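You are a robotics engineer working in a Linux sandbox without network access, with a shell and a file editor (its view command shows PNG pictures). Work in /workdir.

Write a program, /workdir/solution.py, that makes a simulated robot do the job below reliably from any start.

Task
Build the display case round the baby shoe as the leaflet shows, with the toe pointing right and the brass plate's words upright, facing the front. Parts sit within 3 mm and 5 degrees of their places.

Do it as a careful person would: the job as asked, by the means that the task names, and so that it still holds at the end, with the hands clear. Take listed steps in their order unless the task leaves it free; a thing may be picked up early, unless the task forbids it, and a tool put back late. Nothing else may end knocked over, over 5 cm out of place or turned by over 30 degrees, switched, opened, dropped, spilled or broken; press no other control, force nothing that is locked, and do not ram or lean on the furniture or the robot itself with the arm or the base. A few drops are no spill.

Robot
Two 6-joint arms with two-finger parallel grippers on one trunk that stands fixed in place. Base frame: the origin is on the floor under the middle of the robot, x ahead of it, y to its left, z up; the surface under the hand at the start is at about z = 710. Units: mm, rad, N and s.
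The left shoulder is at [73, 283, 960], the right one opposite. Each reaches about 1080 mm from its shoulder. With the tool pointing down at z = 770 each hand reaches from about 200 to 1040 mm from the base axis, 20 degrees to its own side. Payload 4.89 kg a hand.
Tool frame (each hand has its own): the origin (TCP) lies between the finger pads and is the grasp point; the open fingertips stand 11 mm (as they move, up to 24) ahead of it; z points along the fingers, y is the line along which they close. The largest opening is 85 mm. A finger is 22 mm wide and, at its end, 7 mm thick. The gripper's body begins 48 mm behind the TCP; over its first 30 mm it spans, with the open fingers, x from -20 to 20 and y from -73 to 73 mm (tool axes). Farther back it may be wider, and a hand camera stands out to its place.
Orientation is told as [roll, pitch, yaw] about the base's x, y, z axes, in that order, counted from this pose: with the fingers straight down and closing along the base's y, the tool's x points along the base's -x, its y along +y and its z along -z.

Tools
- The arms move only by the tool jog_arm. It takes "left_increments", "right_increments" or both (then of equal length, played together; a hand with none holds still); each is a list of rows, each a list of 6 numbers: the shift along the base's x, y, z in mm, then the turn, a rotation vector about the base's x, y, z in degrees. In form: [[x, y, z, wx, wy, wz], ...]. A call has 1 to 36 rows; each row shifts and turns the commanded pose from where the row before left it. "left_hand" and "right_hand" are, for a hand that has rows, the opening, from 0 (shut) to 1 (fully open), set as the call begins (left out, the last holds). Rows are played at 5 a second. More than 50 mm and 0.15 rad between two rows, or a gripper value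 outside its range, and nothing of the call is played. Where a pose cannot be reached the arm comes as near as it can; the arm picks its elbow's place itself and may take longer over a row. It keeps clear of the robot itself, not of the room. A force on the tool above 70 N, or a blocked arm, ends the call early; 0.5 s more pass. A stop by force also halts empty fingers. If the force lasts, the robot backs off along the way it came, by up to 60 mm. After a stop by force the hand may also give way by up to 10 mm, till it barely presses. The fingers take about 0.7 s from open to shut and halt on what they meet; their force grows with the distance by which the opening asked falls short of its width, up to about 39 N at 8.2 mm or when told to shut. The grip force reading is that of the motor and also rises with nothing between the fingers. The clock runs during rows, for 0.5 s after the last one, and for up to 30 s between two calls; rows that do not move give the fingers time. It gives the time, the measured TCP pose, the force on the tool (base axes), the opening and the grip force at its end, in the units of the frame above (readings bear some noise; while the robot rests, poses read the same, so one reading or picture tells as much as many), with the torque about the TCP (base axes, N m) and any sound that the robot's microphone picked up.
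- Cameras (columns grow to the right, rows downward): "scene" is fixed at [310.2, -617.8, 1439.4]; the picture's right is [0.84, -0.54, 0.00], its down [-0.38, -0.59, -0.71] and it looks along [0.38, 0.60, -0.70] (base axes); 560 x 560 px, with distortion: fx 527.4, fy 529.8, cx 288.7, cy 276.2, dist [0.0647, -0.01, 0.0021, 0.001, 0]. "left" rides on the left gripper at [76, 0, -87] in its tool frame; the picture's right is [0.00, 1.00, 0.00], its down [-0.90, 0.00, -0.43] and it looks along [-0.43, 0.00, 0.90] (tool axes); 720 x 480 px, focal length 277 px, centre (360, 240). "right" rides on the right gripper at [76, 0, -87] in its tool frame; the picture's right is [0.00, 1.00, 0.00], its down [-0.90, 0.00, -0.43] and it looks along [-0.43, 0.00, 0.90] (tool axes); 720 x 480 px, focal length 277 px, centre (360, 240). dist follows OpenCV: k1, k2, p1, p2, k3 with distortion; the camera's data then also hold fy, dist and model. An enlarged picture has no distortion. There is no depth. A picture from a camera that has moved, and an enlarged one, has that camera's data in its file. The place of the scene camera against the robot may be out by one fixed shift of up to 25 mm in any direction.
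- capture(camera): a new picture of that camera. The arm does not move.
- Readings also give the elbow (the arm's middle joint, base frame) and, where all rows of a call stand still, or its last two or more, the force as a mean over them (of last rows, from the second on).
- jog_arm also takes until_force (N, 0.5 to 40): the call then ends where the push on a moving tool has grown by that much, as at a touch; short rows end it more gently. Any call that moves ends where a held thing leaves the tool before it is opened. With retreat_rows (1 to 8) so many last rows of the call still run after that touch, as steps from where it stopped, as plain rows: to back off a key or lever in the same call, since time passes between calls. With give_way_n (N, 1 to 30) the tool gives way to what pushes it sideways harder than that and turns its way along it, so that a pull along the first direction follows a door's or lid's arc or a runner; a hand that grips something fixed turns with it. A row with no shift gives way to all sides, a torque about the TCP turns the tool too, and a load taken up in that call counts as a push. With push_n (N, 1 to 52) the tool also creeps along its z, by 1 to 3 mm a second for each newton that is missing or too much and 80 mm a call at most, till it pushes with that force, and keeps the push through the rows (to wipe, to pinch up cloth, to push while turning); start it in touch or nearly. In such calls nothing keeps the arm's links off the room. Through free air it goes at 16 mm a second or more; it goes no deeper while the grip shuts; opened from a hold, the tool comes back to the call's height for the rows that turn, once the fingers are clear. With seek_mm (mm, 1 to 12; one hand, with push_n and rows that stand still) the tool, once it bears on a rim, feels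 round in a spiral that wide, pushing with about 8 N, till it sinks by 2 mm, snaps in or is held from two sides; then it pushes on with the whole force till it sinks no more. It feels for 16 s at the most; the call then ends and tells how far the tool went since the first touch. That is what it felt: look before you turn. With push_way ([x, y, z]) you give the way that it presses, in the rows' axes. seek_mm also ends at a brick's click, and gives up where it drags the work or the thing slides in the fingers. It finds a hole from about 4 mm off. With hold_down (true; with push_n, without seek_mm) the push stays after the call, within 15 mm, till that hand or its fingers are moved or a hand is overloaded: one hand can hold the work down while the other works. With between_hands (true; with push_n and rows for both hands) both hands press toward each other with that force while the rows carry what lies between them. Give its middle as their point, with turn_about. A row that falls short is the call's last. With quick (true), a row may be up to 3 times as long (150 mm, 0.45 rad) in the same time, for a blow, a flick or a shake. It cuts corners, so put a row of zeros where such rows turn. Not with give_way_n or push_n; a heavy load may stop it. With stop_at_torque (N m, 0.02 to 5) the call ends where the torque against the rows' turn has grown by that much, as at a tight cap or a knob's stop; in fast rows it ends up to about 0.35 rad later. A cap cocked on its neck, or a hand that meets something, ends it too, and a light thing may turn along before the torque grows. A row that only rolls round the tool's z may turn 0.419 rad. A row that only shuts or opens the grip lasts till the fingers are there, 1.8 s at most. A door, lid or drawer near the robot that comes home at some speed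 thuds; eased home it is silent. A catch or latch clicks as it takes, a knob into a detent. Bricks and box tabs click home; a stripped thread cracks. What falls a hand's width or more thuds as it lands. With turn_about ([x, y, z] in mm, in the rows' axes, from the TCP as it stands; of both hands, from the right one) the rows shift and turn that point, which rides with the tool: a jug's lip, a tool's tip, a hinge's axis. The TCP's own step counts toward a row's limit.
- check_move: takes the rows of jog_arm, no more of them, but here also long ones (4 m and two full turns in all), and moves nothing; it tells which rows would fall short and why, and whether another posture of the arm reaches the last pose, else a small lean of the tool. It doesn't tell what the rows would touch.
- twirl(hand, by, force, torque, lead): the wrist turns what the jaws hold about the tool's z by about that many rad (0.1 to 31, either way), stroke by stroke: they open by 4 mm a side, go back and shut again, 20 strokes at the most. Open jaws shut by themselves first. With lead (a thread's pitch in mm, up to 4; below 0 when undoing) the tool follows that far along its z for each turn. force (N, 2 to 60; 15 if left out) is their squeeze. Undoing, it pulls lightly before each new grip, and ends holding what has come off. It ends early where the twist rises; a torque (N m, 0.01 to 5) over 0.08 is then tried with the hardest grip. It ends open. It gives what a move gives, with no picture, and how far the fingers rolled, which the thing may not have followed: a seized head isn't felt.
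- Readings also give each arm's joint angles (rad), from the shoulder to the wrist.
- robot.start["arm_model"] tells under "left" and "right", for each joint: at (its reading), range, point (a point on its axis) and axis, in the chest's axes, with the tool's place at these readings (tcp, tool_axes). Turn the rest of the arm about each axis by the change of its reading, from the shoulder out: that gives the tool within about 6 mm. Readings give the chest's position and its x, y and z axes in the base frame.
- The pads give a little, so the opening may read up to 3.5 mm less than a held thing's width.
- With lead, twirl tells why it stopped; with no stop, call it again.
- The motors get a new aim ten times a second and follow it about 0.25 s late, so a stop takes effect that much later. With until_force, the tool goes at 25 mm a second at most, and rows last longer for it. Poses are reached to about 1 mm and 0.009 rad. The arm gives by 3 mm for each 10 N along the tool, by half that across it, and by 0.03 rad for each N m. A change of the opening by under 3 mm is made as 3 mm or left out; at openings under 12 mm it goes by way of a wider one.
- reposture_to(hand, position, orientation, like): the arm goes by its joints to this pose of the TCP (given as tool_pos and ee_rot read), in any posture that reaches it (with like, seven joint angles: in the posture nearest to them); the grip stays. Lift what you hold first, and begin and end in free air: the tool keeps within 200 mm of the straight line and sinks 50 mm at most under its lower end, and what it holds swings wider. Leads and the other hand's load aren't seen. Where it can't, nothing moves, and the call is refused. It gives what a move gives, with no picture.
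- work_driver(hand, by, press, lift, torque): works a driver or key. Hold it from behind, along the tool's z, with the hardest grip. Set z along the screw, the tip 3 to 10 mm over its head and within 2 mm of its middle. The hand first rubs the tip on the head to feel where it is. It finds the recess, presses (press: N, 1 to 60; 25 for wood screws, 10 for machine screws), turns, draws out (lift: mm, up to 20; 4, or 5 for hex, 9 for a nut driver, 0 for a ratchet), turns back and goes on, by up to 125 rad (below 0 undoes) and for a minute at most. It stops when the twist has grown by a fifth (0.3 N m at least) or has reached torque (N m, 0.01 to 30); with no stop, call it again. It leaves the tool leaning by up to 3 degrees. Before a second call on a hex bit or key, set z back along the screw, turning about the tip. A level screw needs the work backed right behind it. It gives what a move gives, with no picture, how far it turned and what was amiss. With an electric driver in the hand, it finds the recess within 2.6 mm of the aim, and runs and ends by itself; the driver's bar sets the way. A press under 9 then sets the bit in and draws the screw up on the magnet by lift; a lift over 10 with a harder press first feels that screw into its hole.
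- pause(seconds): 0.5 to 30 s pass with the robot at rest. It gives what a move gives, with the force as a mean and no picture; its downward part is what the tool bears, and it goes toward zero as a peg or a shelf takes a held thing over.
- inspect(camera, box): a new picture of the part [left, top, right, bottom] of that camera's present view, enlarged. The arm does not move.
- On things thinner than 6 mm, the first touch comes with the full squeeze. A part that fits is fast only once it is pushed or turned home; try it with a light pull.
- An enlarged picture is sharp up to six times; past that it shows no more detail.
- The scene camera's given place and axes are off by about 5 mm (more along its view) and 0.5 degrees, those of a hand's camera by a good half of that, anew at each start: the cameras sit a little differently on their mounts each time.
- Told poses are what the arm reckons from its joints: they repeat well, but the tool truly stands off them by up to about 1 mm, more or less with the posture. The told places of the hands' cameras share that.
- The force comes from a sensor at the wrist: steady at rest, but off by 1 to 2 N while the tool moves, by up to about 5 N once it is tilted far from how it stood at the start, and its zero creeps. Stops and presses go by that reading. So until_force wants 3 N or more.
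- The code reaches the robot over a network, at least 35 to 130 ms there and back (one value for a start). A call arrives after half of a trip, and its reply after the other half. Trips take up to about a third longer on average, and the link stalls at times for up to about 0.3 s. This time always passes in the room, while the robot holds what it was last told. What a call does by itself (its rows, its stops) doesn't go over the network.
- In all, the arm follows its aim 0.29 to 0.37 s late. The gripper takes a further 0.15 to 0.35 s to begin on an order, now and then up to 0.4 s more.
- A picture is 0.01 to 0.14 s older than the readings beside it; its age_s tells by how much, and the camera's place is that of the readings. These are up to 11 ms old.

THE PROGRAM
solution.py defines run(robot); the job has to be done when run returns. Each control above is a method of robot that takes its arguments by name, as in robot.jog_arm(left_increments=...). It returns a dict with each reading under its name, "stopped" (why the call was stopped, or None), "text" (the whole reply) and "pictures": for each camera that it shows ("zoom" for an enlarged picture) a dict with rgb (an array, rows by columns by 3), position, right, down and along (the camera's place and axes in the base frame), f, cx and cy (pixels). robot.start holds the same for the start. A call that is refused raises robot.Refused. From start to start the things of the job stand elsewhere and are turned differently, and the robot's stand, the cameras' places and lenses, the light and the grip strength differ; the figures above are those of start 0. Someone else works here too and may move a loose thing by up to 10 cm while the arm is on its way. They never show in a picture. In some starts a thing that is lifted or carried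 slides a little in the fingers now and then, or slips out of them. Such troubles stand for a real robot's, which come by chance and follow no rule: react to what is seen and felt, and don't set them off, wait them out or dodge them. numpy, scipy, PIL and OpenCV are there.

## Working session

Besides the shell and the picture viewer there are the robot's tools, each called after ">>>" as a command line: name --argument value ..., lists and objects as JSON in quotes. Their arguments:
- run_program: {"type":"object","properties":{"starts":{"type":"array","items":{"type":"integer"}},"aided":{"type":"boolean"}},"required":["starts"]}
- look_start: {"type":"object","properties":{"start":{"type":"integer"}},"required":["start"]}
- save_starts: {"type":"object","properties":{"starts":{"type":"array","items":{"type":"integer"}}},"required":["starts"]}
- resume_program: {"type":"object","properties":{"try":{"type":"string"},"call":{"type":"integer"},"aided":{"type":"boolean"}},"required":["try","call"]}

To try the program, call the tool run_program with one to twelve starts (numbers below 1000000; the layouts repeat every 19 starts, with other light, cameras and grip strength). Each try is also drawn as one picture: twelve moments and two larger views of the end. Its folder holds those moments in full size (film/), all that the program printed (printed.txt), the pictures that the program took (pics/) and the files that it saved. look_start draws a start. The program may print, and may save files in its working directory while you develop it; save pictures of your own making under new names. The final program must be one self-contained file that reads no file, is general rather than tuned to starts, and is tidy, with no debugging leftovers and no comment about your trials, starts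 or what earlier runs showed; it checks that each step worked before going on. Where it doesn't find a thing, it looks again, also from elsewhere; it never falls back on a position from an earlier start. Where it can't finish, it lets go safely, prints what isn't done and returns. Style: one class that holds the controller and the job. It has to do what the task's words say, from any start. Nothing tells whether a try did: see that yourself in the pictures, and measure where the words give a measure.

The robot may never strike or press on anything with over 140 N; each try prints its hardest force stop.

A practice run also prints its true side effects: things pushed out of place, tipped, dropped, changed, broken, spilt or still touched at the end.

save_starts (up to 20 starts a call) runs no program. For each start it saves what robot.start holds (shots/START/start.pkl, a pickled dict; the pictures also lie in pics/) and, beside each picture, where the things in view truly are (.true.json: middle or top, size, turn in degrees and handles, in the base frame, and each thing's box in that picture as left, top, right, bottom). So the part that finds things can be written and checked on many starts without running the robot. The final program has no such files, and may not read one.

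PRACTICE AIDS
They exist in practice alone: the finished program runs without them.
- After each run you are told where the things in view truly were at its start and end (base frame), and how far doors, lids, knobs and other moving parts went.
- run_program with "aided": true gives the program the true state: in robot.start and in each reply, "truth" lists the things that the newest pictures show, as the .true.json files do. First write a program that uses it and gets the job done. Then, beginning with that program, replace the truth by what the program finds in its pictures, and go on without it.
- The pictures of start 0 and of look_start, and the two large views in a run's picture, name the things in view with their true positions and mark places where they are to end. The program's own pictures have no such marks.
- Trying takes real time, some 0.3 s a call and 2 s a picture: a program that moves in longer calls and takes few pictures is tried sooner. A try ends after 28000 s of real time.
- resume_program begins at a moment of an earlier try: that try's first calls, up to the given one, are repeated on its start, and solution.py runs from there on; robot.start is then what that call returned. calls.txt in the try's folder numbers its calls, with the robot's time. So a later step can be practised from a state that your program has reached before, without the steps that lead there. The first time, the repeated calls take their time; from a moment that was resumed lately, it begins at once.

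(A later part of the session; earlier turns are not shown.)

```bash
cd /workdir && cat src/30_vision.py src/35_locate.py
```

```text
# ---------------------------------------------------------------- vision

def project(view, points):
    """Pixel indices and depths of points given in the view's frame of reference."""
    local = apply(inv(view.pose), points)
    depth = np.maximum(local[..., 2], 1e-3)
    return view.centre + view.f * local[..., :2] / depth[..., None], depth


def lookup(image, pixels):
    flat = pixels.reshape(pixels.shape[0], -1, 2).astype(np.float32)
    values = cv2.remap(image, flat, None, cv2.INTER_LINEAR, borderMode=cv2.BORDER_REPLICATE)
    return values.reshape(pixels.shape[:-1] + image.shape[2:])


def hidden(eye, points, pose, solids, margin):
    """Which points lie behind the boxes (grown by the margin) as seen from the eye."""
    if not len(solids):
        return np.zeros(len(points), bool)
    eye = apply(inv(pose), eye)
    rays = apply(inv(pose), points) - eye
    rays = np.where(np.abs(rays) < 1e-9, 1e-9, rays)[:, None]
    a, b = (solids[:, 0] - margin - eye) / rays, (solids[:, 1] + margin - eye) / rays
    enter, leave = np.minimum(a, b).max(2), np.maximum(a, b).min(2)
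    return ((enter < leave) & (enter < 1) & (leave > 0)).any(1)


def exposed(eye, shape, pose, points=None):
    """Which of the shape's edge points (or other points of it) the shape itself leaves in sight."""
    if points is not None:
        return ~hidden(eye, apply(pose, points), pose, shape.solids, -0.99 * SKIN)
    facing = ((apply(inv(pose), eye) - shape.points) * shape.faces).sum(1) >= 0
    return facing & exposed(eye, shape, pose, shape.points)


def visible(view, shape, pose, others=(), points=None):
    """Which of the shape's edge points (or other points of it) the view shows."""
    eye = view.pose[:3, 3]
    seen = exposed(eye, shape, pose, points)
    points = apply(pose, shape.points if points is None else points)
    pixels, depth = project(view, points)
    seen &= (depth > 15) & ((pixels > 6) & (pixels < np.array(view.image.shape[1::-1]) - 7)).all(1)
    for other_pose, solids in [*view.screens, *others]:
        seen[seen] = ~hidden(eye, points[seen], other_pose, solids, 0.4)
    return seen


def changed(pose, pivot, delta):
    """The pose after a small change in the axes of a pivot that rides with it."""
    return pose @ pivot @ nudge(delta) @ inv(pivot)


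def edge_profiles(view, shape, pose, pivot, seen, reach):
    """Edge strength across each visible edge point, in half pixels out to the reach,
    and how far each point moves across its edge for a small change of the pose about the pivot."""
    local, ways = shape.points[seen], shape.ways[seen]
    pixels, _ = project(view, apply(pose, local))
    along = project(view, apply(pose, local + 0.5 * ways))[0] - pixels
    along /= np.maximum(norm(along, axis=1, keepdims=True), 1e-9)
    across = along[:, ::-1] * [-1, 1]
    steps = np.array([0.1, 0.1, 0.1, 1e-3, 1e-3, 1e-3])
    slopes = np.stack([((project(view, apply(changed(pose, pivot, d), local))[0] - pixels) * across).sum(1)
                       for d in np.diag(steps)], 1) / steps
    offsets = np.arange(-2 * reach - 2, 2 * reach + 3) / 2
    line = pixels[:, None] + offsets[:, None] * across[:, None]
    colours = np.mean([lookup(view.image, line + k * along[:, None]) for k in (-3, -1.5, 0, 1.5, 3)], 0)
    light = uniform_filter1d(colours.mean(2), 17, axis=1)[:, 2:-2] + 25
    return norm(colours[:, 4:] - colours[:, :-4], axis=2) / light, slopes


def sweep(views, shape, pose, pivot, spans, others=()):
    """The pose on a grid of small changes, spans = {axis: (half range, step)}, with the most edge."""
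    axes = list(spans)
    ticks = [np.arange(-round(half / step), round(half / step) + 1) * step for half, step in spans.values()]
    trials = np.zeros((np.prod([len(t) for t in ticks]), 6))
    trials[:, axes] = np.stack(np.meshgrid(*ticks, indexing="ij"), -1).reshape(len(trials), -1)
    score = np.full(len(trials), 1e-6)
    for view in views:
        seen = visible(view, shape, pose, others)
        if seen.sum() < 8:
            continue
        seen[np.flatnonzero(seen)[np.random.default_rng(0).permutation(seen.sum())[300:]]] = False
        _, slopes = edge_profiles(view, shape, pose, pivot, seen, 1)
        reach = int(min((np.abs(slopes[:, axes]) @ [half for half, _ in spans.values()]).max(), 400)) + 2
        strength, _ = edge_profiles(view, shape, pose, pivot, seen, reach)
        coarse = np.median(norm(slopes[:, axes] * [step for _, step in spans.values()], axis=1))
        strength = gaussian_filter1d(strength / (strength + 0.12), max(0.5, 0.6 * coarse), axis=1)
        rows = np.arange(len(strength))
        for k in range(0, len(trials), 4000):
            cells = np.rint(2 * (trials[k:k + 4000] @ slopes.T + reach)).astype(int)
            score[k:k + 4000] += strength[rows, np.clip(cells, 0, 4 * reach)].sum(1)
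    strayed = ((trials[:, axes] / [half for half, _ in spans.values()]) ** 2).mean(1)
    return changed(pose, pivot, trials[np.argmax(score * (1 - 0.03 * strayed))])


def refine(views, shape, pose, pivot, sigmas, others=(), prior=None, gates=(4, 3, 2, 1.5, 1.2, 1.2)):
    """Pull the shape's edges onto the pictures' edges. The sigmas (mm and rad, in the pivot's axes)
    tell how far the pose may stray from the prior. Gives the pose and the share of edges found."""
    prior = pose if prior is None else prior
    stiffness = np.diag(1 / np.maximum(sigmas, 1e-6) ** 2)
    support, count = 0.0, 0
    for gate in gates:
        normal, pull = stiffness.copy(), -stiffness @ delta_of(inv(prior @ pivot) @ pose @ pivot)
        hits, count = 0, 0
        for view in views:
            seen = visible(view, shape, pose, others)
            if not seen.any():
                continue
            reach = int(2 * gate) + 2
            strength, slopes = edge_profiles(view, shape, pose, pivot, seen, reach)
            left, mid, right = strength[:, :-2], strength[:, 1:-1], strength[:, 2:]
            bend = np.minimum(left - 2 * mid + right, -1e-9)
            offsets = (np.arange(1, 4 * reach) + np.clip(0.5 * (left - right) / bend, -0.5, 0.5)) / 2 - reach
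            merit = ((mid >= left) & (mid > right)) * mid ** 2 / (mid ** 2 + 0.08 ** 2)
            merit = merit * np.exp(-0.5 * (offsets / gate) ** 2)
            best = np.arange(len(merit)), merit.argmax(1)
            weight, miss = merit[best] ** 2, offsets[best]
            normal += slopes.T * weight @ slopes
            pull += slopes.T * weight @ miss
            hits += (merit[best] > 0.25).sum()
            count += len(miss)
        pose = changed(pose, pivot, np.linalg.solve(normal, pull))
        support = hits / max(count, 1)
    return Fit(pose, support, count)


def colour_match(colours, colour):
    """How near pixels come to a colour, whatever their brightness."""
    logs = np.log(colours + 8)
    spread = 0.1 + 0.15 * norm(colour, axis=-1, keepdims=True)
    return np.exp(-0.5 * (((logs[..., :2] - logs[..., 1:] - colour) / spread) ** 2).sum(-1))


def paint_match(view, shape, pose, others=()):
    """How well the view shows the shape's colours, from 0 to 1."""
    shown = shape.spots[visible(view, shape, pose, others, shape.spots[:, :3])]
    if not len(shown):
        return 0.5
    return colour_match(lookup(view.image, project(view, apply(pose, shown[:, :3]))[0]), shown[:, 3:]).mean()


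def search(view, shape, centre, reach, postures, count=5, step=2.0):
    """The likeliest poses of a shape within reach of the centre. Each posture gives a turn and a height;
    the picture is redrawn as seen from above at each height and the shape's edges and colours slid over it."""
    cells = int(reach / step)
    rim = int(norm(shape.points, axis=1).max() / step) + 2
    ticks = np.arange(-cells - rim, cells + rim + 1) * step
    xs, ys = np.meshgrid(centre[0] + ticks, centre[1] + ticks, indexing="ij")
    eye = view.pose[:3, 3]
    image = cv2.GaussianBlur(view.image, (0, 0), 0.3 * step * view.f / norm(eye - [*centre[:2], TABLE_HEIGHT]))
    outline = np.ones(image.shape[:2], np.float32)
    outline[[0, -1]] = outline[:, [0, -1]] = 0
    for pose, solids in view.screens:
        for box in solids:
            corners, depths = project(view, apply(pose, list(product(*box.T))))
            if depths.max() > 15:
                cv2.fillConvexPoly(outline, cv2.convexHull(np.clip(corners, -5000, 5000).astype(np.int32)), 0)

    @cache
    def layer(height):
        pixels = project(view, np.dstack([xs, ys, np.full_like(xs, height)]))[0]
        colours = lookup(image, pixels)
        dx, dy = np.gradient(np.log(colours + 25), axis=(0, 1))
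        return colours, lookup(outline, pixels), (dx * dx).sum(2), (dx * dy).sum(2), (dy * dy).sum(2)

    @cache
    def feature(height, key):
        """A map of a colour, of upright edges or of edges that run in one of twelve headings."""
        colours, clear, xx, xy, yy = layer(height)
        if isinstance(key, tuple):
            return (colour_match(colours, np.array(key)) * clear).astype(np.float32)
        heading = np.arctan2(ys - eye[1], xs - eye[0]) if key == "upright" else key * np.pi / 12
        nx, ny = -np.sin(heading), np.cos(heading)
        across = np.maximum(nx * nx * xx + 2 * nx * ny * xy + ny * ny * yy, 0)
        edge = np.sqrt(across) * (across / (xx + yy + 1e-9)) ** 2
        edge = cv2.dilate((clear * edge / (edge + 0.06)).astype(np.float32), np.ones((2, 2)))
        return edge - 0.5 * cv2.blur(edge, (11, 11))

    best, chosen = np.full((2 * cells + 1,) * 2, -1, np.float32), np.zeros((2 * cells + 1,) * 2, int)
    for index, posture in enumerate(postures):
        pose = shifted(posture, [*centre[:2], 0])
        seen = np.flatnonzero(exposed(eye, shape, pose))
        seen = seen[::len(seen) // 150 + 1]
        ways = shape.ways[seen] @ posture[:3, :3].T
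        headings = ["upright" if abs(z) > 0.8 else round(np.arctan2(y, x) * 12 / np.pi) % 12 for x, y, z in ways]
        shown = shape.spots[exposed(eye, shape, pose, shape.spots[:, :3])]
        score = np.zeros_like(best)
        colours = map(tuple, shown[:, 3:])
        for points, keys, weight in ((shape.points[seen], headings, 1.0), (shown[:, :3], colours, 0.5)):
            for (x, y, z), key in zip(apply(posture, points), keys):
                row, column = rim + round(x / step), rim + round(y / step)
                window = feature(4 * round(z / 4), key)[row:row + len(best), column:column + len(best)]
                cv2.scaleAdd(window, weight / len(points), score, score)
        chosen[score > best] = index
        best = np.maximum(best, score)
    poses = []
    for _ in range(count):
        row, column = np.unravel_index(best.argmax(), best.shape)
        poses.append(shifted(postures[chosen[row, column]], [xs[row + rim, 0], ys[0, column + rim], 0]))
        best[max(row - 4, 0):row + 5, max(column - 4, 0):column + 5] = -1
    return poses


def edges_in_space(views, points):
    """For each point, how well the views agree that an edge runs through it, and the way that edge runs.
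    An edge in a picture spans a plane with the eye; the planes of a real edge meet in one line."""
    upper = np.triu_indices(3)
    total = np.zeros((*points.shape[:-1], 6), np.float32)
    for view in views:
        down, right = np.gradient(np.log(view.image + 25), axis=(0, 1))
        rows, columns = np.indices(view.image.shape[:2])[..., None]
        ahead = -(right * (columns - view.centre[0]) + down * (rows - view.centre[1])) / view.f
        normals = (np.stack([right, down, ahead], -1) @ view.pose[:3, :3].T).astype(np.float32)
        planes = cv2.GaussianBlur((normals[..., upper[0]] * normals[..., upper[1]]).sum(2), (0, 0), 1.0)
        planes /= planes[..., [0, 3, 5]].sum(2, keepdims=True) + 0.05 ** 2
        planes[[0, -1]] = planes[:, [0, -1]] = 0
        pixels = project(view, points)[0]
        total += np.concatenate([lookup(half, pixels) for half in np.dsplit(planes, 2)], -1)
    likely = total[..., [0, 3, 5]].sum(-1) > 1.8
    tensors = np.zeros((likely.sum(), 3, 3))
    tensors[:, *upper] = total[likely]
    values, vectors = np.linalg.eigh(tensors, "U")
    strength, ways = np.zeros(points.shape[:-1]), np.zeros(points.shape, np.float32)
    strength[likely], ways[likely] = values @ [-6, 1, 1], vectors[:, :, 0]
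    return strength, ways


def hunt(views, shape, centre, reach, taken, count=8, step=2.0):
    """The likeliest poses of a shape that may lie any way round, within reach of the centre. Edges of the
    shape are laid on edges found in space, outside the boxes that are taken, and the best tries are honed."""
    ticks, heights = np.arange(-reach, reach, step), TABLE_HEIGHT + np.arange(2, 200, step)
    points = np.stack(np.meshgrid(centre[0] + ticks, centre[1] + ticks, heights, indexing="ij"), -1)
    strength, ways = edges_in_space(views, points)
    found = (strength > 0.52 * len(views)) & (strength > 0.9 * maximum_filter(strength, 3))
    found[found] = ~inside(points[found], taken, 1.8)
    if not found.any():
        return []
    distance, nearest = distance_transform_edt(~found, step, return_indices=True)
    field = ways[tuple(nearest)] * np.exp(-distance / 24)[..., None].astype(np.float32)
    field[[0, -1]] = field[:, [0, -1]] = field[:, :, -1] = 0
    chance = np.random.default_rng(0)
    some = chance.permutation(len(shape.points))[:64]

    def edge_rate(spins, places):
        cells = (shape.points[some] @ spins.mT + places[:, None] - points[0, 0, 0]) / step
        near = field[tuple(np.clip(np.rint(cells).astype(int), 0, np.array(found.shape) - 1).transpose(2, 0, 1))]
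        return ((near * (shape.ways[some] @ spins.mT)).sum(2) ** 6).mean(1) * (cells[..., 2].min(1) > -5)

    def rate(spins, places):
        painted = shape.spots[:, :3] @ spins.mT + places[:, None]
        paint = [colour_match(lookup(view.image, project(view, painted)[0]), shape.spots[:, 3:]) for view in views]
        return edge_rate(spins, places) * (0.5 + np.mean(paint, (0, 2)))

    def along(directions):
        across = np.cross(directions, chance.normal(size=directions.shape))
        across /= norm(across, axis=1, keepdims=True)
        return np.stack([directions, across, np.cross(directions, across)], 2)

    tries = []
    for _ in range(40):
        ours, theirs = chance.integers(len(shape.points), size=10000), chance.integers(found.sum(), size=10000)
        spins = along(ways[found][theirs] * chance.choice([-1, 1], (10000, 1))) @ along(shape.ways[ours]).mT
        places = points[found][theirs] - (spins @ shape.points[ours, :, None])[..., 0]
        good = np.argsort(edge_rate(spins, places))[-400:]
        tries += [(spins[k], places[k]) for k in good[np.argsort(rate(spins[good], places[good]))[-20:]]]
    spins, places = map(np.array, zip(*tries))
    middle = shape.points.mean(0)
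    radius = norm(shape.points - middle, axis=1).max()
    rates = rate(spins, places)
    for size in np.linspace(3, 0.7, 100):
        new_spins = Rotation.from_rotvec(chance.normal(0, 1.5 * size / radius, places.shape)).as_matrix() @ spins
        new_places = places + (spins - new_spins) @ middle + chance.normal(0, size, places.shape)
        new_rates = rate(new_spins, new_places)
        better = new_rates > rates
        spins[better], places[better], rates[better] = new_spins[better], new_places[better], new_rates[better]
    poses = []
    while len(poses) < count and rates.max() > 0:
        best = rates.argmax()
        poses.append(np.r_[np.c_[spins[best], places[best]], [[0, 0, 0, 1]]])
        middles = places + spins @ middle
        same = np.abs(np.einsum("nij,ij->nj", spins, spins[best])).min(1) > 0.97
        rates[same & (norm(middles - middles[best], axis=1) < 8)] = 0
    return poses


def hone(views, shape, pose, others=()):
    """Fits a shape that may be a few mm and degrees off in any way."""
    pivot = frame(shape.points.mean(0))
    arms = np.abs(apply(inv(pivot), shape.points)).max(0)
    spins = 3 / np.sqrt((arms ** 2).sum() - arms ** 2)
    fit = Fit(pose, 0.0, 0)
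    for _ in range(2):
        for axis in np.argsort(arms):
            spans = {other + 3: (spins[other], spins[other] / 6) for other in range(3) if other != axis}
            pose = sweep(views, shape, pose, pivot, {axis: (6, 0.5), **spans}, others)
        new = refine(views, shape, pose, pivot, np.r_[4, 4, 4, spins], others)
        fit, pose = max(fit, new, key=lambda f: f.support), new.pose
    return fit


def lettering(views, shape, pose, others=()):
    """How strongly the band where the plate's words belong is marked: over 1 for words, 1 if no view shows it."""
    band = np.array([(-1.6, y, z) for z in (19.5, 21, 22.5) for y in np.arange(-27, 27, 0.4)])
    marks = []
    for view in views:
        eye, seen = apply(inv(pose), view.pose[:3, 3]), visible(view, shape, pose, others, band)
        if seen.mean() > 0.5 and eye[0] < -0.3 * norm(eye):
            light = lookup(view.image, project(view, apply(pose, band[seen]))[0]).sum(1) + 10
            marks.append(np.std(light / uniform_filter1d(light, 15)) / 0.12)
    return np.median(marks) if marks else 1.0
```

```bash
cd /workdir && cat src/40_base.py src/50_find.py; sed -n 1,78p src/55_plan.py
```

```text
# ---------------------------------------------------------------- the job

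class CaseBuilder:
    """Drives both arms and builds the case. A step that goes wrong raises RuntimeError and is tried anew."""

    def __init__(self, robot):
        self.robot = robot
        self.reading = robot.start
        self.mounts = {hand: [] for hand in SIDE}
        self.lens_offset = {hand: np.eye(4) for hand in SIDE}
        self.table = {hand: TABLE_HEIGHT for hand in SIDE}
        self.lens = {hand: robot.start["pictures"][hand] for hand in SIDE}
        for hand in SIDE:
            self.note_camera(hand, self.lens[hand])
        self.plinth, self.boards, self.parts = make_plinth(), {side: make_board(side) for side in SIDE}, make_parts()
        self.pad, self.plate, self.shoe = self.parts[:3]
        self.posts, self.lid = self.parts[3:7], self.parts[-1]
        self.bases = [self.plinth, *self.boards.values()]
        self.things = self.bases + self.parts
        self.unsurveyed = ["right", "left"]
        self.doubtful = []
        self.held = None
        self.failed_grips = []
        self.slid_from = {}

    # ------------------------------------------------------------ moving

    def read_pose(self, hand):
        roll, pitch, yaw = np.degrees(self.reading[f"{hand}_ee_rot"])
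        return frame(self.reading[f"{hand}_tool_pos"], yaw, pitch, roll)

    def opening(self, hand):
        return self.reading[f"{hand}_grip_width"]

    def upthrust(self, hand):
        return self.reading[f"{hand}_contact_force"][2]

    def play(self, hand, rows, **options):
        """Plays rows in as many calls as they need; tells whether all of them ran in full."""
        for k in range(0, len(rows), 36):
            self.reading = self.robot.jog_arm(**{f"{hand}_increments": rows[k:k + 36]}, **options)
            if self.reading["stopped"] or any(key.startswith(f"{hand} hand ") for key in self.reading):
                return False
        return True

    def move(self, hand, *goals, pace=40.0, **options):
        """Moves through the goals at the pace (mm a row) and lets the arm settle."""
        rows, pose = [], self.read_pose(hand)
        for goal in goals:
            for step in between(pose, goal, pace):
                turn = Rotation.from_matrix(step[:3, :3] @ pose[:3, :3].T).as_rotvec(degrees=True)
                rows.append(np.r_[step[:3, 3] - pose[:3, 3], turn].tolist())
                pose = step
        return self.play(hand, rows + [[0.0] * 6] * 2, **options)

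    def shift(self, hand, offset, **options):
        return self.move(hand, shifted(self.read_pose(hand), offset), **options)

    def steer(self, hand, goal, point=(0, 0, 0), **options):
        """Brings a point that rides with the hand to where the goal puts it.
        A turn too small for the arm to make is left out."""
        now = self.read_pose(hand)
        if norm(delta_of(inv(now) @ goal)[3:]) < 0.008:
            return self.shift(hand, apply(goal, point) - apply(now, point), **options)
        return self.move(hand, goal, **options)

    def set_jaws(self, hand, opening):
        self.play(hand, [[0.0] * 6] * 4, **{f"{hand}_hand": float(np.clip(opening / FULL_OPENING, 0, 1))})

    def aloft(self, hand, pose):
        """The pose, lifted till hand and wrist pass over everything."""
        lowest = min(corners_of(at, box[None])[:, 2].min() for at, boxes in self.arm(hand, pose, 20) for box in boxes)
        tops = [corners_of(item.pose, item.kind.bounds)[:, 2].max() + 12 for item in self.known()]
        return shifted(pose, [0, 0, max(lowest, SAFE_HEIGHT, *tops) - lowest])

    def drawn_in(self, hand, pose):
        """The pose, or else the first one on the way toward the shoulder that is in reach."""
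        way = (self.shoulder(hand) - pose[:3, 3]) * [1, 1, 0]
        poses = (shifted(pose, distance * way / norm(way)) for distance in range(0, 150, 4))
        return next((nearer for nearer in poses if self.in_reach(hand, nearer)), pose)

    def cross(self, hand, *goals):
        """Lifts a hand to a safe height and takes it to poses at or above that."""
        poses = [self.drawn_in(hand, self.aloft(hand, pose)) for pose in (self.read_pose(hand), *goals)]
        if not self.move(hand, *poses):
            raise RuntimeError(f"the {hand} arm was stopped on its way")

    def park(self, hand):
        rest = frame((420, SIDE[hand] * 520, 1000))
        if not alike(self.read_pose(hand), rest, 10, 5):
            self.cross(hand, rest)

    def travel(self, hand, goal):
        self.park(OTHER[hand])
        self.cross(hand, goal)

    def shoulder(self, hand):
        return np.add(self.robot.start["chest position"], self.robot.start["arm_model"][hand]["point"][0])

    def wrist(self, hand, pose):
        """The pose of the link behind the hand: x runs along it to the hand, y along the elbow's axis."""
        wrist = shifted(pose, WRIST_TO_TCP * pose[:3, 2])
        x, y, _ = wrist[:3, 3] - self.shoulder(hand)
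        heading = np.arctan2(y, x) + SIDE[hand] * np.arcsin(min(1, WRIST_OFFSET / np.hypot(x, y)))
        forward = np.array([np.cos(heading), np.sin(heading), 0])
        return frame(wrist[:3, 3], *np.degrees([heading, np.arctan2(forward @ pose[:3, 2], pose[2, 2])]))

    def arm(self, hand, pose, opening):
        """The bodies of a hand and its wrist."""
        return [(pose, hand_solids(round(opening))), (self.wrist(hand, pose), wrist_solids(SIDE[hand]))]

    def in_reach(self, hand, pose):
        wrist, yaw = self.wrist(hand, pose), yaw_of(pose)
        stretch = norm(apply(wrist, [-WRIST_LINK, SIDE[hand] * WRIST_OFFSET, 0]) - self.shoulder(hand))
        roll = yaw + wrap(-yaw_of(inv(pose) @ wrist) - yaw)
        return max(abs(yaw), abs(roll)) < MAX_ROLL and tilt_of(pose) < MAX_TILT and stretch <= ARM_STRETCH

    # ------------------------------------------------------------ looking

    def note_camera(self, hand, picture):
        """Gives the camera's told pose, and notes how it sits on the hand."""
        pose = frame(picture["position"])
        pose[:3, :3] = Rotation.from_matrix(np.stack([picture[k] for k in ("right", "down", "along")], 1)).as_matrix()
        if len(self.mounts[hand]) < 12:
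            self.mounts[hand].append(inv(self.read_pose(hand)) @ pose)
        return pose

    def mount(self, hand):
        """The camera's true pose in the hand's frame."""
        first = self.mounts[hand][0]
        return first @ nudge(np.mean([delta_of(inv(first) @ m) for m in self.mounts[hand]], 0)) @ self.lens_offset[hand]

    def look(self, hand, points):
        """A picture from the hand's camera, enlarged on the points to at most four pixels a millimetre."""
        lens = self.lens[hand]
        size = np.array(lens["rgb"].shape[1::-1])
        whole = View(None, self.read_pose(hand) @ self.mount(hand), lens["f"], np.array([lens["cx"], lens["cy"]]), ())
        pixels, depths = project(whole, points)
        low, high = np.clip([pixels.min(0) - 8, pixels.max(0) + 8], 0, size)
        share = np.clip(max(*(high - low) / size, lens["f"] / np.median(depths) / 4), 1 / 6, 1)
        span = np.minimum(np.ceil(share * size / [3, 2]) * [3, 2], size)
        corner = np.clip(np.rint((low + high - span) / 2), 0, size - span)
        picture = self.robot.inspect(camera=hand, box=[int(v) for v in (*corner, *(corner + span))])["pictures"]["zoom"]
        pose = self.note_camera(hand, picture) @ self.lens_offset[hand]
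        image = cv2.GaussianBlur(picture["rgb"].astype(np.float32), (0, 0), 0.7)
        screens = [(pose @ inv(self.mount(hand)), hand_solids(self.opening(hand))[1:]),
                   (self.read_pose(OTHER[hand]), hand_solids(self.opening(OTHER[hand])))]
        return View(image, pose, picture["f"], np.array([picture["cx"], picture["cy"]]) - 0.5, screens)

    def vantage(self, hand, point, distance, yaw=0.0, pitch=0.0):
        """A pose in reach that shows the point clear of the fingers; if need be the hand leans back, and turns less."""
        for share, farther, lean in product((1, 0.8, 0.6, 0.3), (0, 100), range(0, 45, 3)):
            pose = frame((0, 0, 0), share * yaw, pitch - lean)
            pose[:3, 3] = point - apply(pose @ self.mount(hand), (distance + farther) * np.array([0, -0.26, 0.966]))
            if self.in_reach(hand, pose) and self.in_reach(hand, self.aloft(hand, pose)):
                return pose
        raise RuntimeError(f"the {hand} camera cannot be brought to look there")

    def look_round(self, points, distance):
        """Pictures of the points from several sides."""
        middle = np.mean(points, 0)
        hand, poses, views = self.nearer_hand(middle), [], []
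        for yaw, pitch in ((100, -20), (50, -25), (0, 0), (0, -35), (-50, -25), (-95, -20)):
            pose = self.vantage(hand, middle, distance, -SIDE[hand] * yaw, pitch)
            if not any(alike(pose, other, 30, 10) for other in poses):
                self.travel(hand, pose)
                if not poses:
                    self.set_jaws(hand, FULL_OPENING)
                poses.append(pose)
                views.append(self.look(hand, points))
        return views

    def nearer_hand(self, point):
        return "left" if point[1] > (0 if self.plinth.pose is None else self.plinth.pose[1, 3] / 2) else "right"

    # ------------------------------------------------------------ finding things

    def known(self, *apart):
        """The things that stand somewhere and whose poses can be trusted."""
        names = [item.name for item in apart] + ([self.held.part.name] if self.held else [])
        return [item for item in self.things if not item.lost and item.name not in names]

    def screens(self, *items):
        """What may hide the items."""
        held = [self.held.part] if self.held and self.held.part is not items[0] else []
        return [(other.pose, other.kind.shape.solids) for other in self.known(*items) + held]

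    def bodies(self, *apart):
        return [(item.pose, item.kind.bounds) for item in self.known(*apart)]

    @staticmethod
    def lose(item, reason):
        """Marks a thing to be searched for, and gives the error to raise."""
        item.lost, item.fitted = True, False
        return RuntimeError(f"the {item.name} {reason}")

    def bears(self, base, part):
        """Whether the part is built on the plinth or stands on a board."""
        if base is self.plinth:
            return part.fitted
        return (np.abs(apply(inv(base.pose), part.pose[:3, 3])) < [150, 120, 7]).all()

    def note(self, item, pose):
        """Notes a thing's pose; what the plinth or a board bears goes with it."""
        if item.place is None and item.pose is not None:
            for part in self.known(*self.bases):
                if self.bears(item, part):
                    part.pose = pose @ inv(item.pose) @ part.pose
        item.pose, item.lost = pose, False

    def match(self, view, item, guess, slack, rise):
        """The pose of a resting thing within the slack (mm) of the guess and within the rise of its height,
        or None if the view doesn't show it. A sheet may lean in its rack."""
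        shape, others = item.kind.shape, self.screens(item)
        pivot = inv(guess) @ frame(guess[:3, 3], yaw_of(guess))
        radius = norm(apply(inv(pivot), shape.points)[:, :2], axis=1).max()
        turn, lean = min(0.14, slack / radius), 0.08 if is_sheet(item) and not item.fitted else 0.004
        spans = {0: (slack, slack / 10), 1: (slack, slack / 10), 2: (rise, rise / 2),
                 4: (lean, 0.02), 5: (turn, turn / 5)}
        pose = sweep([view], shape, guess, pivot, spans, others)
        fit = refine([view], shape, pose, pivot, np.array([slack, slack, rise, 0.004, lean, turn]) / 2, others, guess)
        return fit.pose if self.convincing(view, item, fit, others) else None

    def convincing(self, view, item, fit, others):
        """Whether the edges fit, and the colours too unless nearly all edges do or a laden hand shades the thing."""
        if fit.count < 25 or fit.support < 0.62:
            return False
        return fit.support > 0.9 or bool(self.held) or paint_match(view, item.kind.shape, fit.pose, others) >= 0.25

    def recognise(self, hand, item, guess, slack=6.0):
        """Looks for a thing at about the guess, from where the hand is, and notes its pose."""
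        rise = 0.3 if item is self.shoe else slack / 2
        levels = self.table[hand] + np.array([0, BOARD_HEIGHT, BOARD_HEIGHT + LID_REST])
        drop = min(corners_of(guess, item.kind.bounds)[:, 2].min() - levels, key=abs)
        if item is not self.plinth and abs(drop) < 4 and tilt_of(guess) < 2:
            guess, rise = shifted(guess, [0, 0, -drop]), 0.3
        pose = self.match(self.look(hand, corners_of(guess, item.kind.bounds, slack)), item, guess, slack, rise)
        if pose is not None:
            self.note(item, pose)
        return pose is not None

    def confirm(self, hand, item, slack=3.0):
        if not self.recognise(hand, item, item.pose, slack):
            raise self.lose(item, "is not where it should be")

    def scan(self, hand, item, centre, reach):
        """Searches round a point for the plinth, a board or the upright shoe, from where the hand is."""
        view = self.look(hand, table_patch(centre, reach, 80))
        height = self.table[hand] + (PLINTH_HEIGHT if item is self.plinth else BOARD_HEIGHT)
        yaws = range(0, 360, 4) if item is self.shoe else range(-60, 61, 2)
        others = self.bodies(item, *(self.bases if item is self.shoe else self.parts))
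        guesses = search(view, item.kind.outline, centre, reach, [frame((0, 0, height), yaw) for yaw in yaws], 12)
        guesses = [guess for guess in guesses if all(gap((guess, item.kind.bounds), other) > -3 for other in others)]
        return any(self.recognise(hand, item, guess, 8.0) for guess in (item.pose, *guesses[:4]) if guess is not None)

    def follow_loose(self, views, centre):
        """Looks after the loose parts round a point, which a falling part may have pushed aside or over."""
        for part in self.known(*self.bases):
            if not part.fitted and norm(part.pose[:2, 3] - centre[:2]) < 135:
                fit = hone(views, part.kind.shape, part.pose, self.screens(part))
                part.lost = fit.count > 100 and fit.support < 0.6
                if is_sheet(part) and fit.support > 0.78:
                    part.pose = fit.pose

    def locate(self, part, centre):
        """Searches round a point for a part that may lie any way round, and then looks at it closely."""
        wide = self.look_round(table_patch(centre, 135, 70), 330)
        self.follow_loose(wide, centre)
        shape, others, rivals = part.kind.shape, self.screens(part), self.bodies(part, *self.bases)

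        def plausible(fit, views, least, least_for_tipped_shoe):
            tipped = part is self.shoe and tilt_of(fit.pose) > 40
            return (fit.support > (least_for_tipped_shoe if tipped else least) and fit.count > 100
                    and apply(fit.pose, shape.points)[:, 2].min() > min(self.table.values()) - 4
                    and inside(apply(fit.pose, shape.points), rivals, 1.5).mean() < 0.65
                    and np.mean([paint_match(view, shape, fit.pose, others) for view in views]) > 0.22)

        def merit(fit):
            return lettering(close, shape, fit.pose, others) if part is self.plate else fit.count * (fit.support - 0.5)

        guesses = hunt(wide, part.kind.outline, centre, 170, self.bodies(part))
        if part.pose is not None:
            guesses.append(part.pose)
        fits = sorted((hone(wide, shape, guess, others) for guess in guesses), key=lambda fit: -fit.support)
        for rough in [fit for fit in fits if plausible(fit, wide, 0.78, 0.7)][:2]:
            close = self.look_round(corners_of(rough.pose, part.kind.bounds, 8), 300)
            fits = [hone(close, shape, rough.pose @ alias, others) for alias in part.kind.aliases]
            if best := max((fit for fit in fits if plausible(fit, close, 0.75, 0.55)), key=merit, default=None):
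                self.note(part, min((best.pose @ turn for turn in part.kind.turns), key=tilt_of))
                part.fitted = self.in_place(part)
                return True
        return False

    def find(self, item):
        """Searches where the thing was last seen and then the whole table."""
        areas = [(x, y) for y in (0, 240, -240, 480, -480) for x in (850, 620)]
        if item.pose is not None:
            areas = [item.pose[:2, 3], *sorted(areas, key=lambda area: norm(area - item.pose[:2, 3]))]
        for centre in areas:
            if item.place is not None:
                if self.locate(item, centre):
                    return
                continue
            hand = self.nearer_hand(centre)
            for yaw in (0, 50):
                self.travel(hand, self.vantage(hand, [*centre, TABLE_HEIGHT + 20], 450, -SIDE[hand] * yaw))
                self.set_jaws(hand, FULL_OPENING)
                if self.scan(hand, item, centre, 230):
                    return
        raise RuntimeError(f"the {item.name} is nowhere to be seen")

    def calibrate(self, hand):
        """Finds how the camera really sits on the hand, from views of the plinth from several sides.
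        A view that disagrees with the others is left out."""
        shape, spans, sights = self.plinth.kind.shape, {0: (16, 1), 1: (16, 1), 2: (20, 2), 5: (0.04, 0.01)}, []
        for yaw, pitch in ((0, -25), (0, 0), (45, 0), (90, 0), (80, -25), (40, -25)):
            self.travel(hand, self.vantage(hand, apply(self.plinth.pose, [-10, 0, 0]), 300, -SIDE[hand] * yaw, pitch))
            view = self.look(hand, apply(self.plinth.pose, shape.points))
            rough = sweep([view], shape, self.plinth.pose, frame(), spans)
            fit = refine([view], shape, rough, frame(), np.array([5, 5, 5, 0.02, 0.02, 0.02]))
            if self.convincing(view, self.plinth, fit, ()) and fit.support > 0.75:
                sights.append((view.pose, fit.pose))

        def misses(x):
            return np.concatenate([delta_of(inv(frame(x[6:9], x[9])) @ camera @ nudge(x[:6]) @ inv(camera) @ seen)
                                   * [1, 1, 1, 200, 200, 200] for camera, seen in sights] + [x[:3] / 20])

        while len(sights) >= 4:
            result = least_squares(misses, np.r_[np.zeros(6), self.plinth.pose[:3, 3], yaw_of(self.plinth.pose)])
            worst = np.abs(result.fun[:-3]).argmax()
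            if abs(result.fun[worst]) < (1.2 if len(sights) > 4 else 1.5):
                self.lens_offset[hand] = self.lens_offset[hand] @ nudge(result.x[:6])
                self.note(self.plinth, frame(result.x[6:9], result.x[9]))
                self.table[hand] = result.x[8] - PLINTH_HEIGHT
                return
            del sights[worst // 6]
        raise self.lose(self.plinth, f"is not seen alike from all sides by the {hand} camera")

    def survey(self, hand):
        """Calibrates a hand's camera on the plinth and finds the board on its side, with the parts on it."""
        self.calibrate(hand)
        board, centre = self.boards[hand], apply(self.plinth.pose, [-60, SIDE[hand] * 300, 0])
        self.travel(hand, frame((centre[0] - 130, centre[1] - SIDE[hand] * 30, 1060), 0, -12))
        if not self.scan(hand, board, centre, 220):
            self.find(board)
        packed = [part for part in self.parts if part.home and part.home[0] == hand]
        for part in packed:
            self.note(part, board.pose @ frame(part.home[1]))
        for part in packed:
            part.lost = not self.recognise(hand, part, part.pose)
        if self.shoe.lost:
            self.scan(hand, self.shoe, board.pose[:2, 3], 180)

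    def in_place(self, part):
        """Whether the part was last seen in its place. Only the shoe has nothing to guide it there and must be
        judged finely. Heights are seen less well, and the ends of a pane are hidden in the grooves."""
        middle = frame(corners_of(np.eye(4), part.kind.bounds).mean(0))
        finely = part is self.shoe and not self.posts[0].fitted
        leeway = [1.9, 1.9, 3] if finely else [2.8, 8 if is_pane(part) else 2.8, 4]
        seat = self.plinth.pose @ part.place
        misses = [delta_of(inv(seat @ turn @ middle) @ part.pose @ middle) for turn in part.kind.turns]
        return any(norm(miss[:3] / leeway) < 1 and np.degrees(norm(miss[3:])) < (3 if finely else 4) for miss in misses)

    def review(self, base):
        """Looks whether the plinth or a board, and the parts on and round it, are still where they were."""
        hand, middle = self.nearer_hand(base.pose[:3, 3]), apply(base.pose, [0, 0, 30])
        self.travel(hand, self.vantage(hand, middle, 380, yaw_of(base.pose) - SIDE[hand] * 30, -10))
        self.set_jaws(hand, FULL_OPENING)
        self.confirm(hand, base, 6.0)
        eye = (self.read_pose(hand) @ self.mount(hand))[:3, 3]
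        for part in self.known(*self.bases):
            nearest = min(self.known(*self.parts), key=lambda other: norm((other.pose - part.pose)[:2, 3]))
            points = apply(part.pose, part.kind.shape.points)
            covered = np.any([hidden(eye, points, *screen, 1.0) for screen in self.screens(part)], 0).mean() > 0.6
            under_shoe = part is self.pad and part.fitted and norm((self.shoe.pose - part.pose)[:2, 3]) < 30
            if nearest is not base or covered or under_shoe:
                continue
            if not self.recognise(hand, part, part.pose, 3.0) or (part.fitted and not self.in_place(part)):
                part.lost, part.fitted = True, False

    # ------------------------------------------------------------ planning

    def clear(self, bodies, least, *apart):
        """Whether the bodies keep so far from the table and from all known things."""
        table = np.eye(4), np.array([solid(3000, 3000, 0, min(self.table.values()))])
        return all(gap(body, obstacle) > least for obstacle in (table, *self.bodies(*apart)) for body in bodies)

    def can_work(self, hand, pose):
        """Whether the hand reaches the pose, and also the height at which it carries a part over the others."""
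        return self.in_reach(hand, pose) and self.in_reach(hand, raised(backed(pose), min(pose[2, 3] + 125, 950)))

    def has_room(self, hand, part, grip, pose, least):
        """Whether the hand can come to the pose from above and close its jaws there."""
        stops = [pose, backed(pose), shifted(backed(pose), [0, 0, 40]), shifted(backed(pose), [0, 0, 80])]
        bodies = [body for stop in stops for body in self.arm(hand, stop, grip.opening)]
        return self.clear([*bodies, (pose, hand_solids(grip.width))], least, part)

    @staticmethod
    def effort(hand, pose):
        return abs(SIDE[hand] * yaw_of(pose) + 25) / 100 + (tilt_of(pose) / 50) ** 4

    def takings(self, part, start, holds, least):
        """The ways to take the part from a pose, easiest first, as plans that still lack their end."""
        options = []
        for hand, turn, grip in product(SIDE, part.kind.turns, holds):
            pose = start @ turn @ grip.approach
            if tilt_of(pose) < MAX_TILT:
                cost = grip.rank + self.effort(hand, pose) + 3 * (hand != self.nearer_hand(start[:3, 3]))
                cost += 4 * sum(alike(pose, failed, 15, 20) for failed in self.failed_grips)
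                options.append(Plan(cost, hand, start @ turn, grip, None))
        for plan in sorted(options, key=lambda option: option.cost):
            pose = shifted(plan.start @ plan.grip.approach, [0, 0, 2.5 * plan.grip.shallow])
            if self.can_work(plan.hand, pose) and self.has_room(plan.hand, part, plan.grip, pose, least):
                yield plan

    def plan(self, part, takings, ends, least):
        """The easiest way to bring the part to one of the ends, or None."""
        best, lowest = None, np.inf
        ends = [end @ turn for end, turn in product(ends, part.kind.turns)]
        for cost, hand, start, grip, _ in takings:
            if cost > lowest - 0.5:
                break
            options = [Plan(cost + self.effort(hand, end @ grip.pose), hand, start, grip, end)
                       for end in ends if tilt_of(end @ grip.pose) < MAX_TILT]
            for plan in sorted(options, key=lambda option: option.cost):
                pose = plan.end @ grip.pose
                if plan.cost < lowest and self.can_work(hand, pose) and self.has_room(hand, part, grip, pose, least):
                    best, lowest = plan, plan.cost
        return best

    def rests(self, part, sites, poses):
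        """The free poses on the boards to set the part down in, out of so many sites and postures."""
        least, found = -LID_SKIRT if part is self.lid else 0.3, []
        for (side, site), pose in product(sites, poses):
            corners = corners_of(pose, part.kind.bounds)
            rest = self.boards[side].pose @ shifted(pose, site - np.r_[corners.mean(0)[:2], corners[:, 2].min()])
            if (self.clear([(shifted(rest, [0, 0, 1]), part.kind.bounds)], least, part)
                    and self.clear([(rest, part.kind.bounds)], 5, part, *self.boards.values())):
                found.append(rest)
        return found

    def plan_rescue(self, part, least):
        """A way to stand the part on a board or else to lay it so that a second grip can do that."""
        holds = part.kind.spare_grips
        takings = list(self.takings(part, part.pose, holds, least))
        upright, *halfway = (self.rests(part, *group) for group in part.kind.rests)
        if tilt_of(part.pose) < 10:
            return self.plan(part, takings, [rest for rest in upright if norm((rest - part.pose)[:3, 3]) > 15], 0.5)
        if plan := self.plan(part, takings, upright, 0.5):
            return plan
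        for rests in halfway:
            plans = filter(None, (self.plan(part, takings, [rest], 0.5) for rest in rests))
            for plan in sorted(plans, key=lambda option: option.cost):
                if self.plan(part, self.takings(part, plan.end, holds, 0.5), upright, 3.0):
                    return plan
        return None

    def plan_removal(self, part):
```

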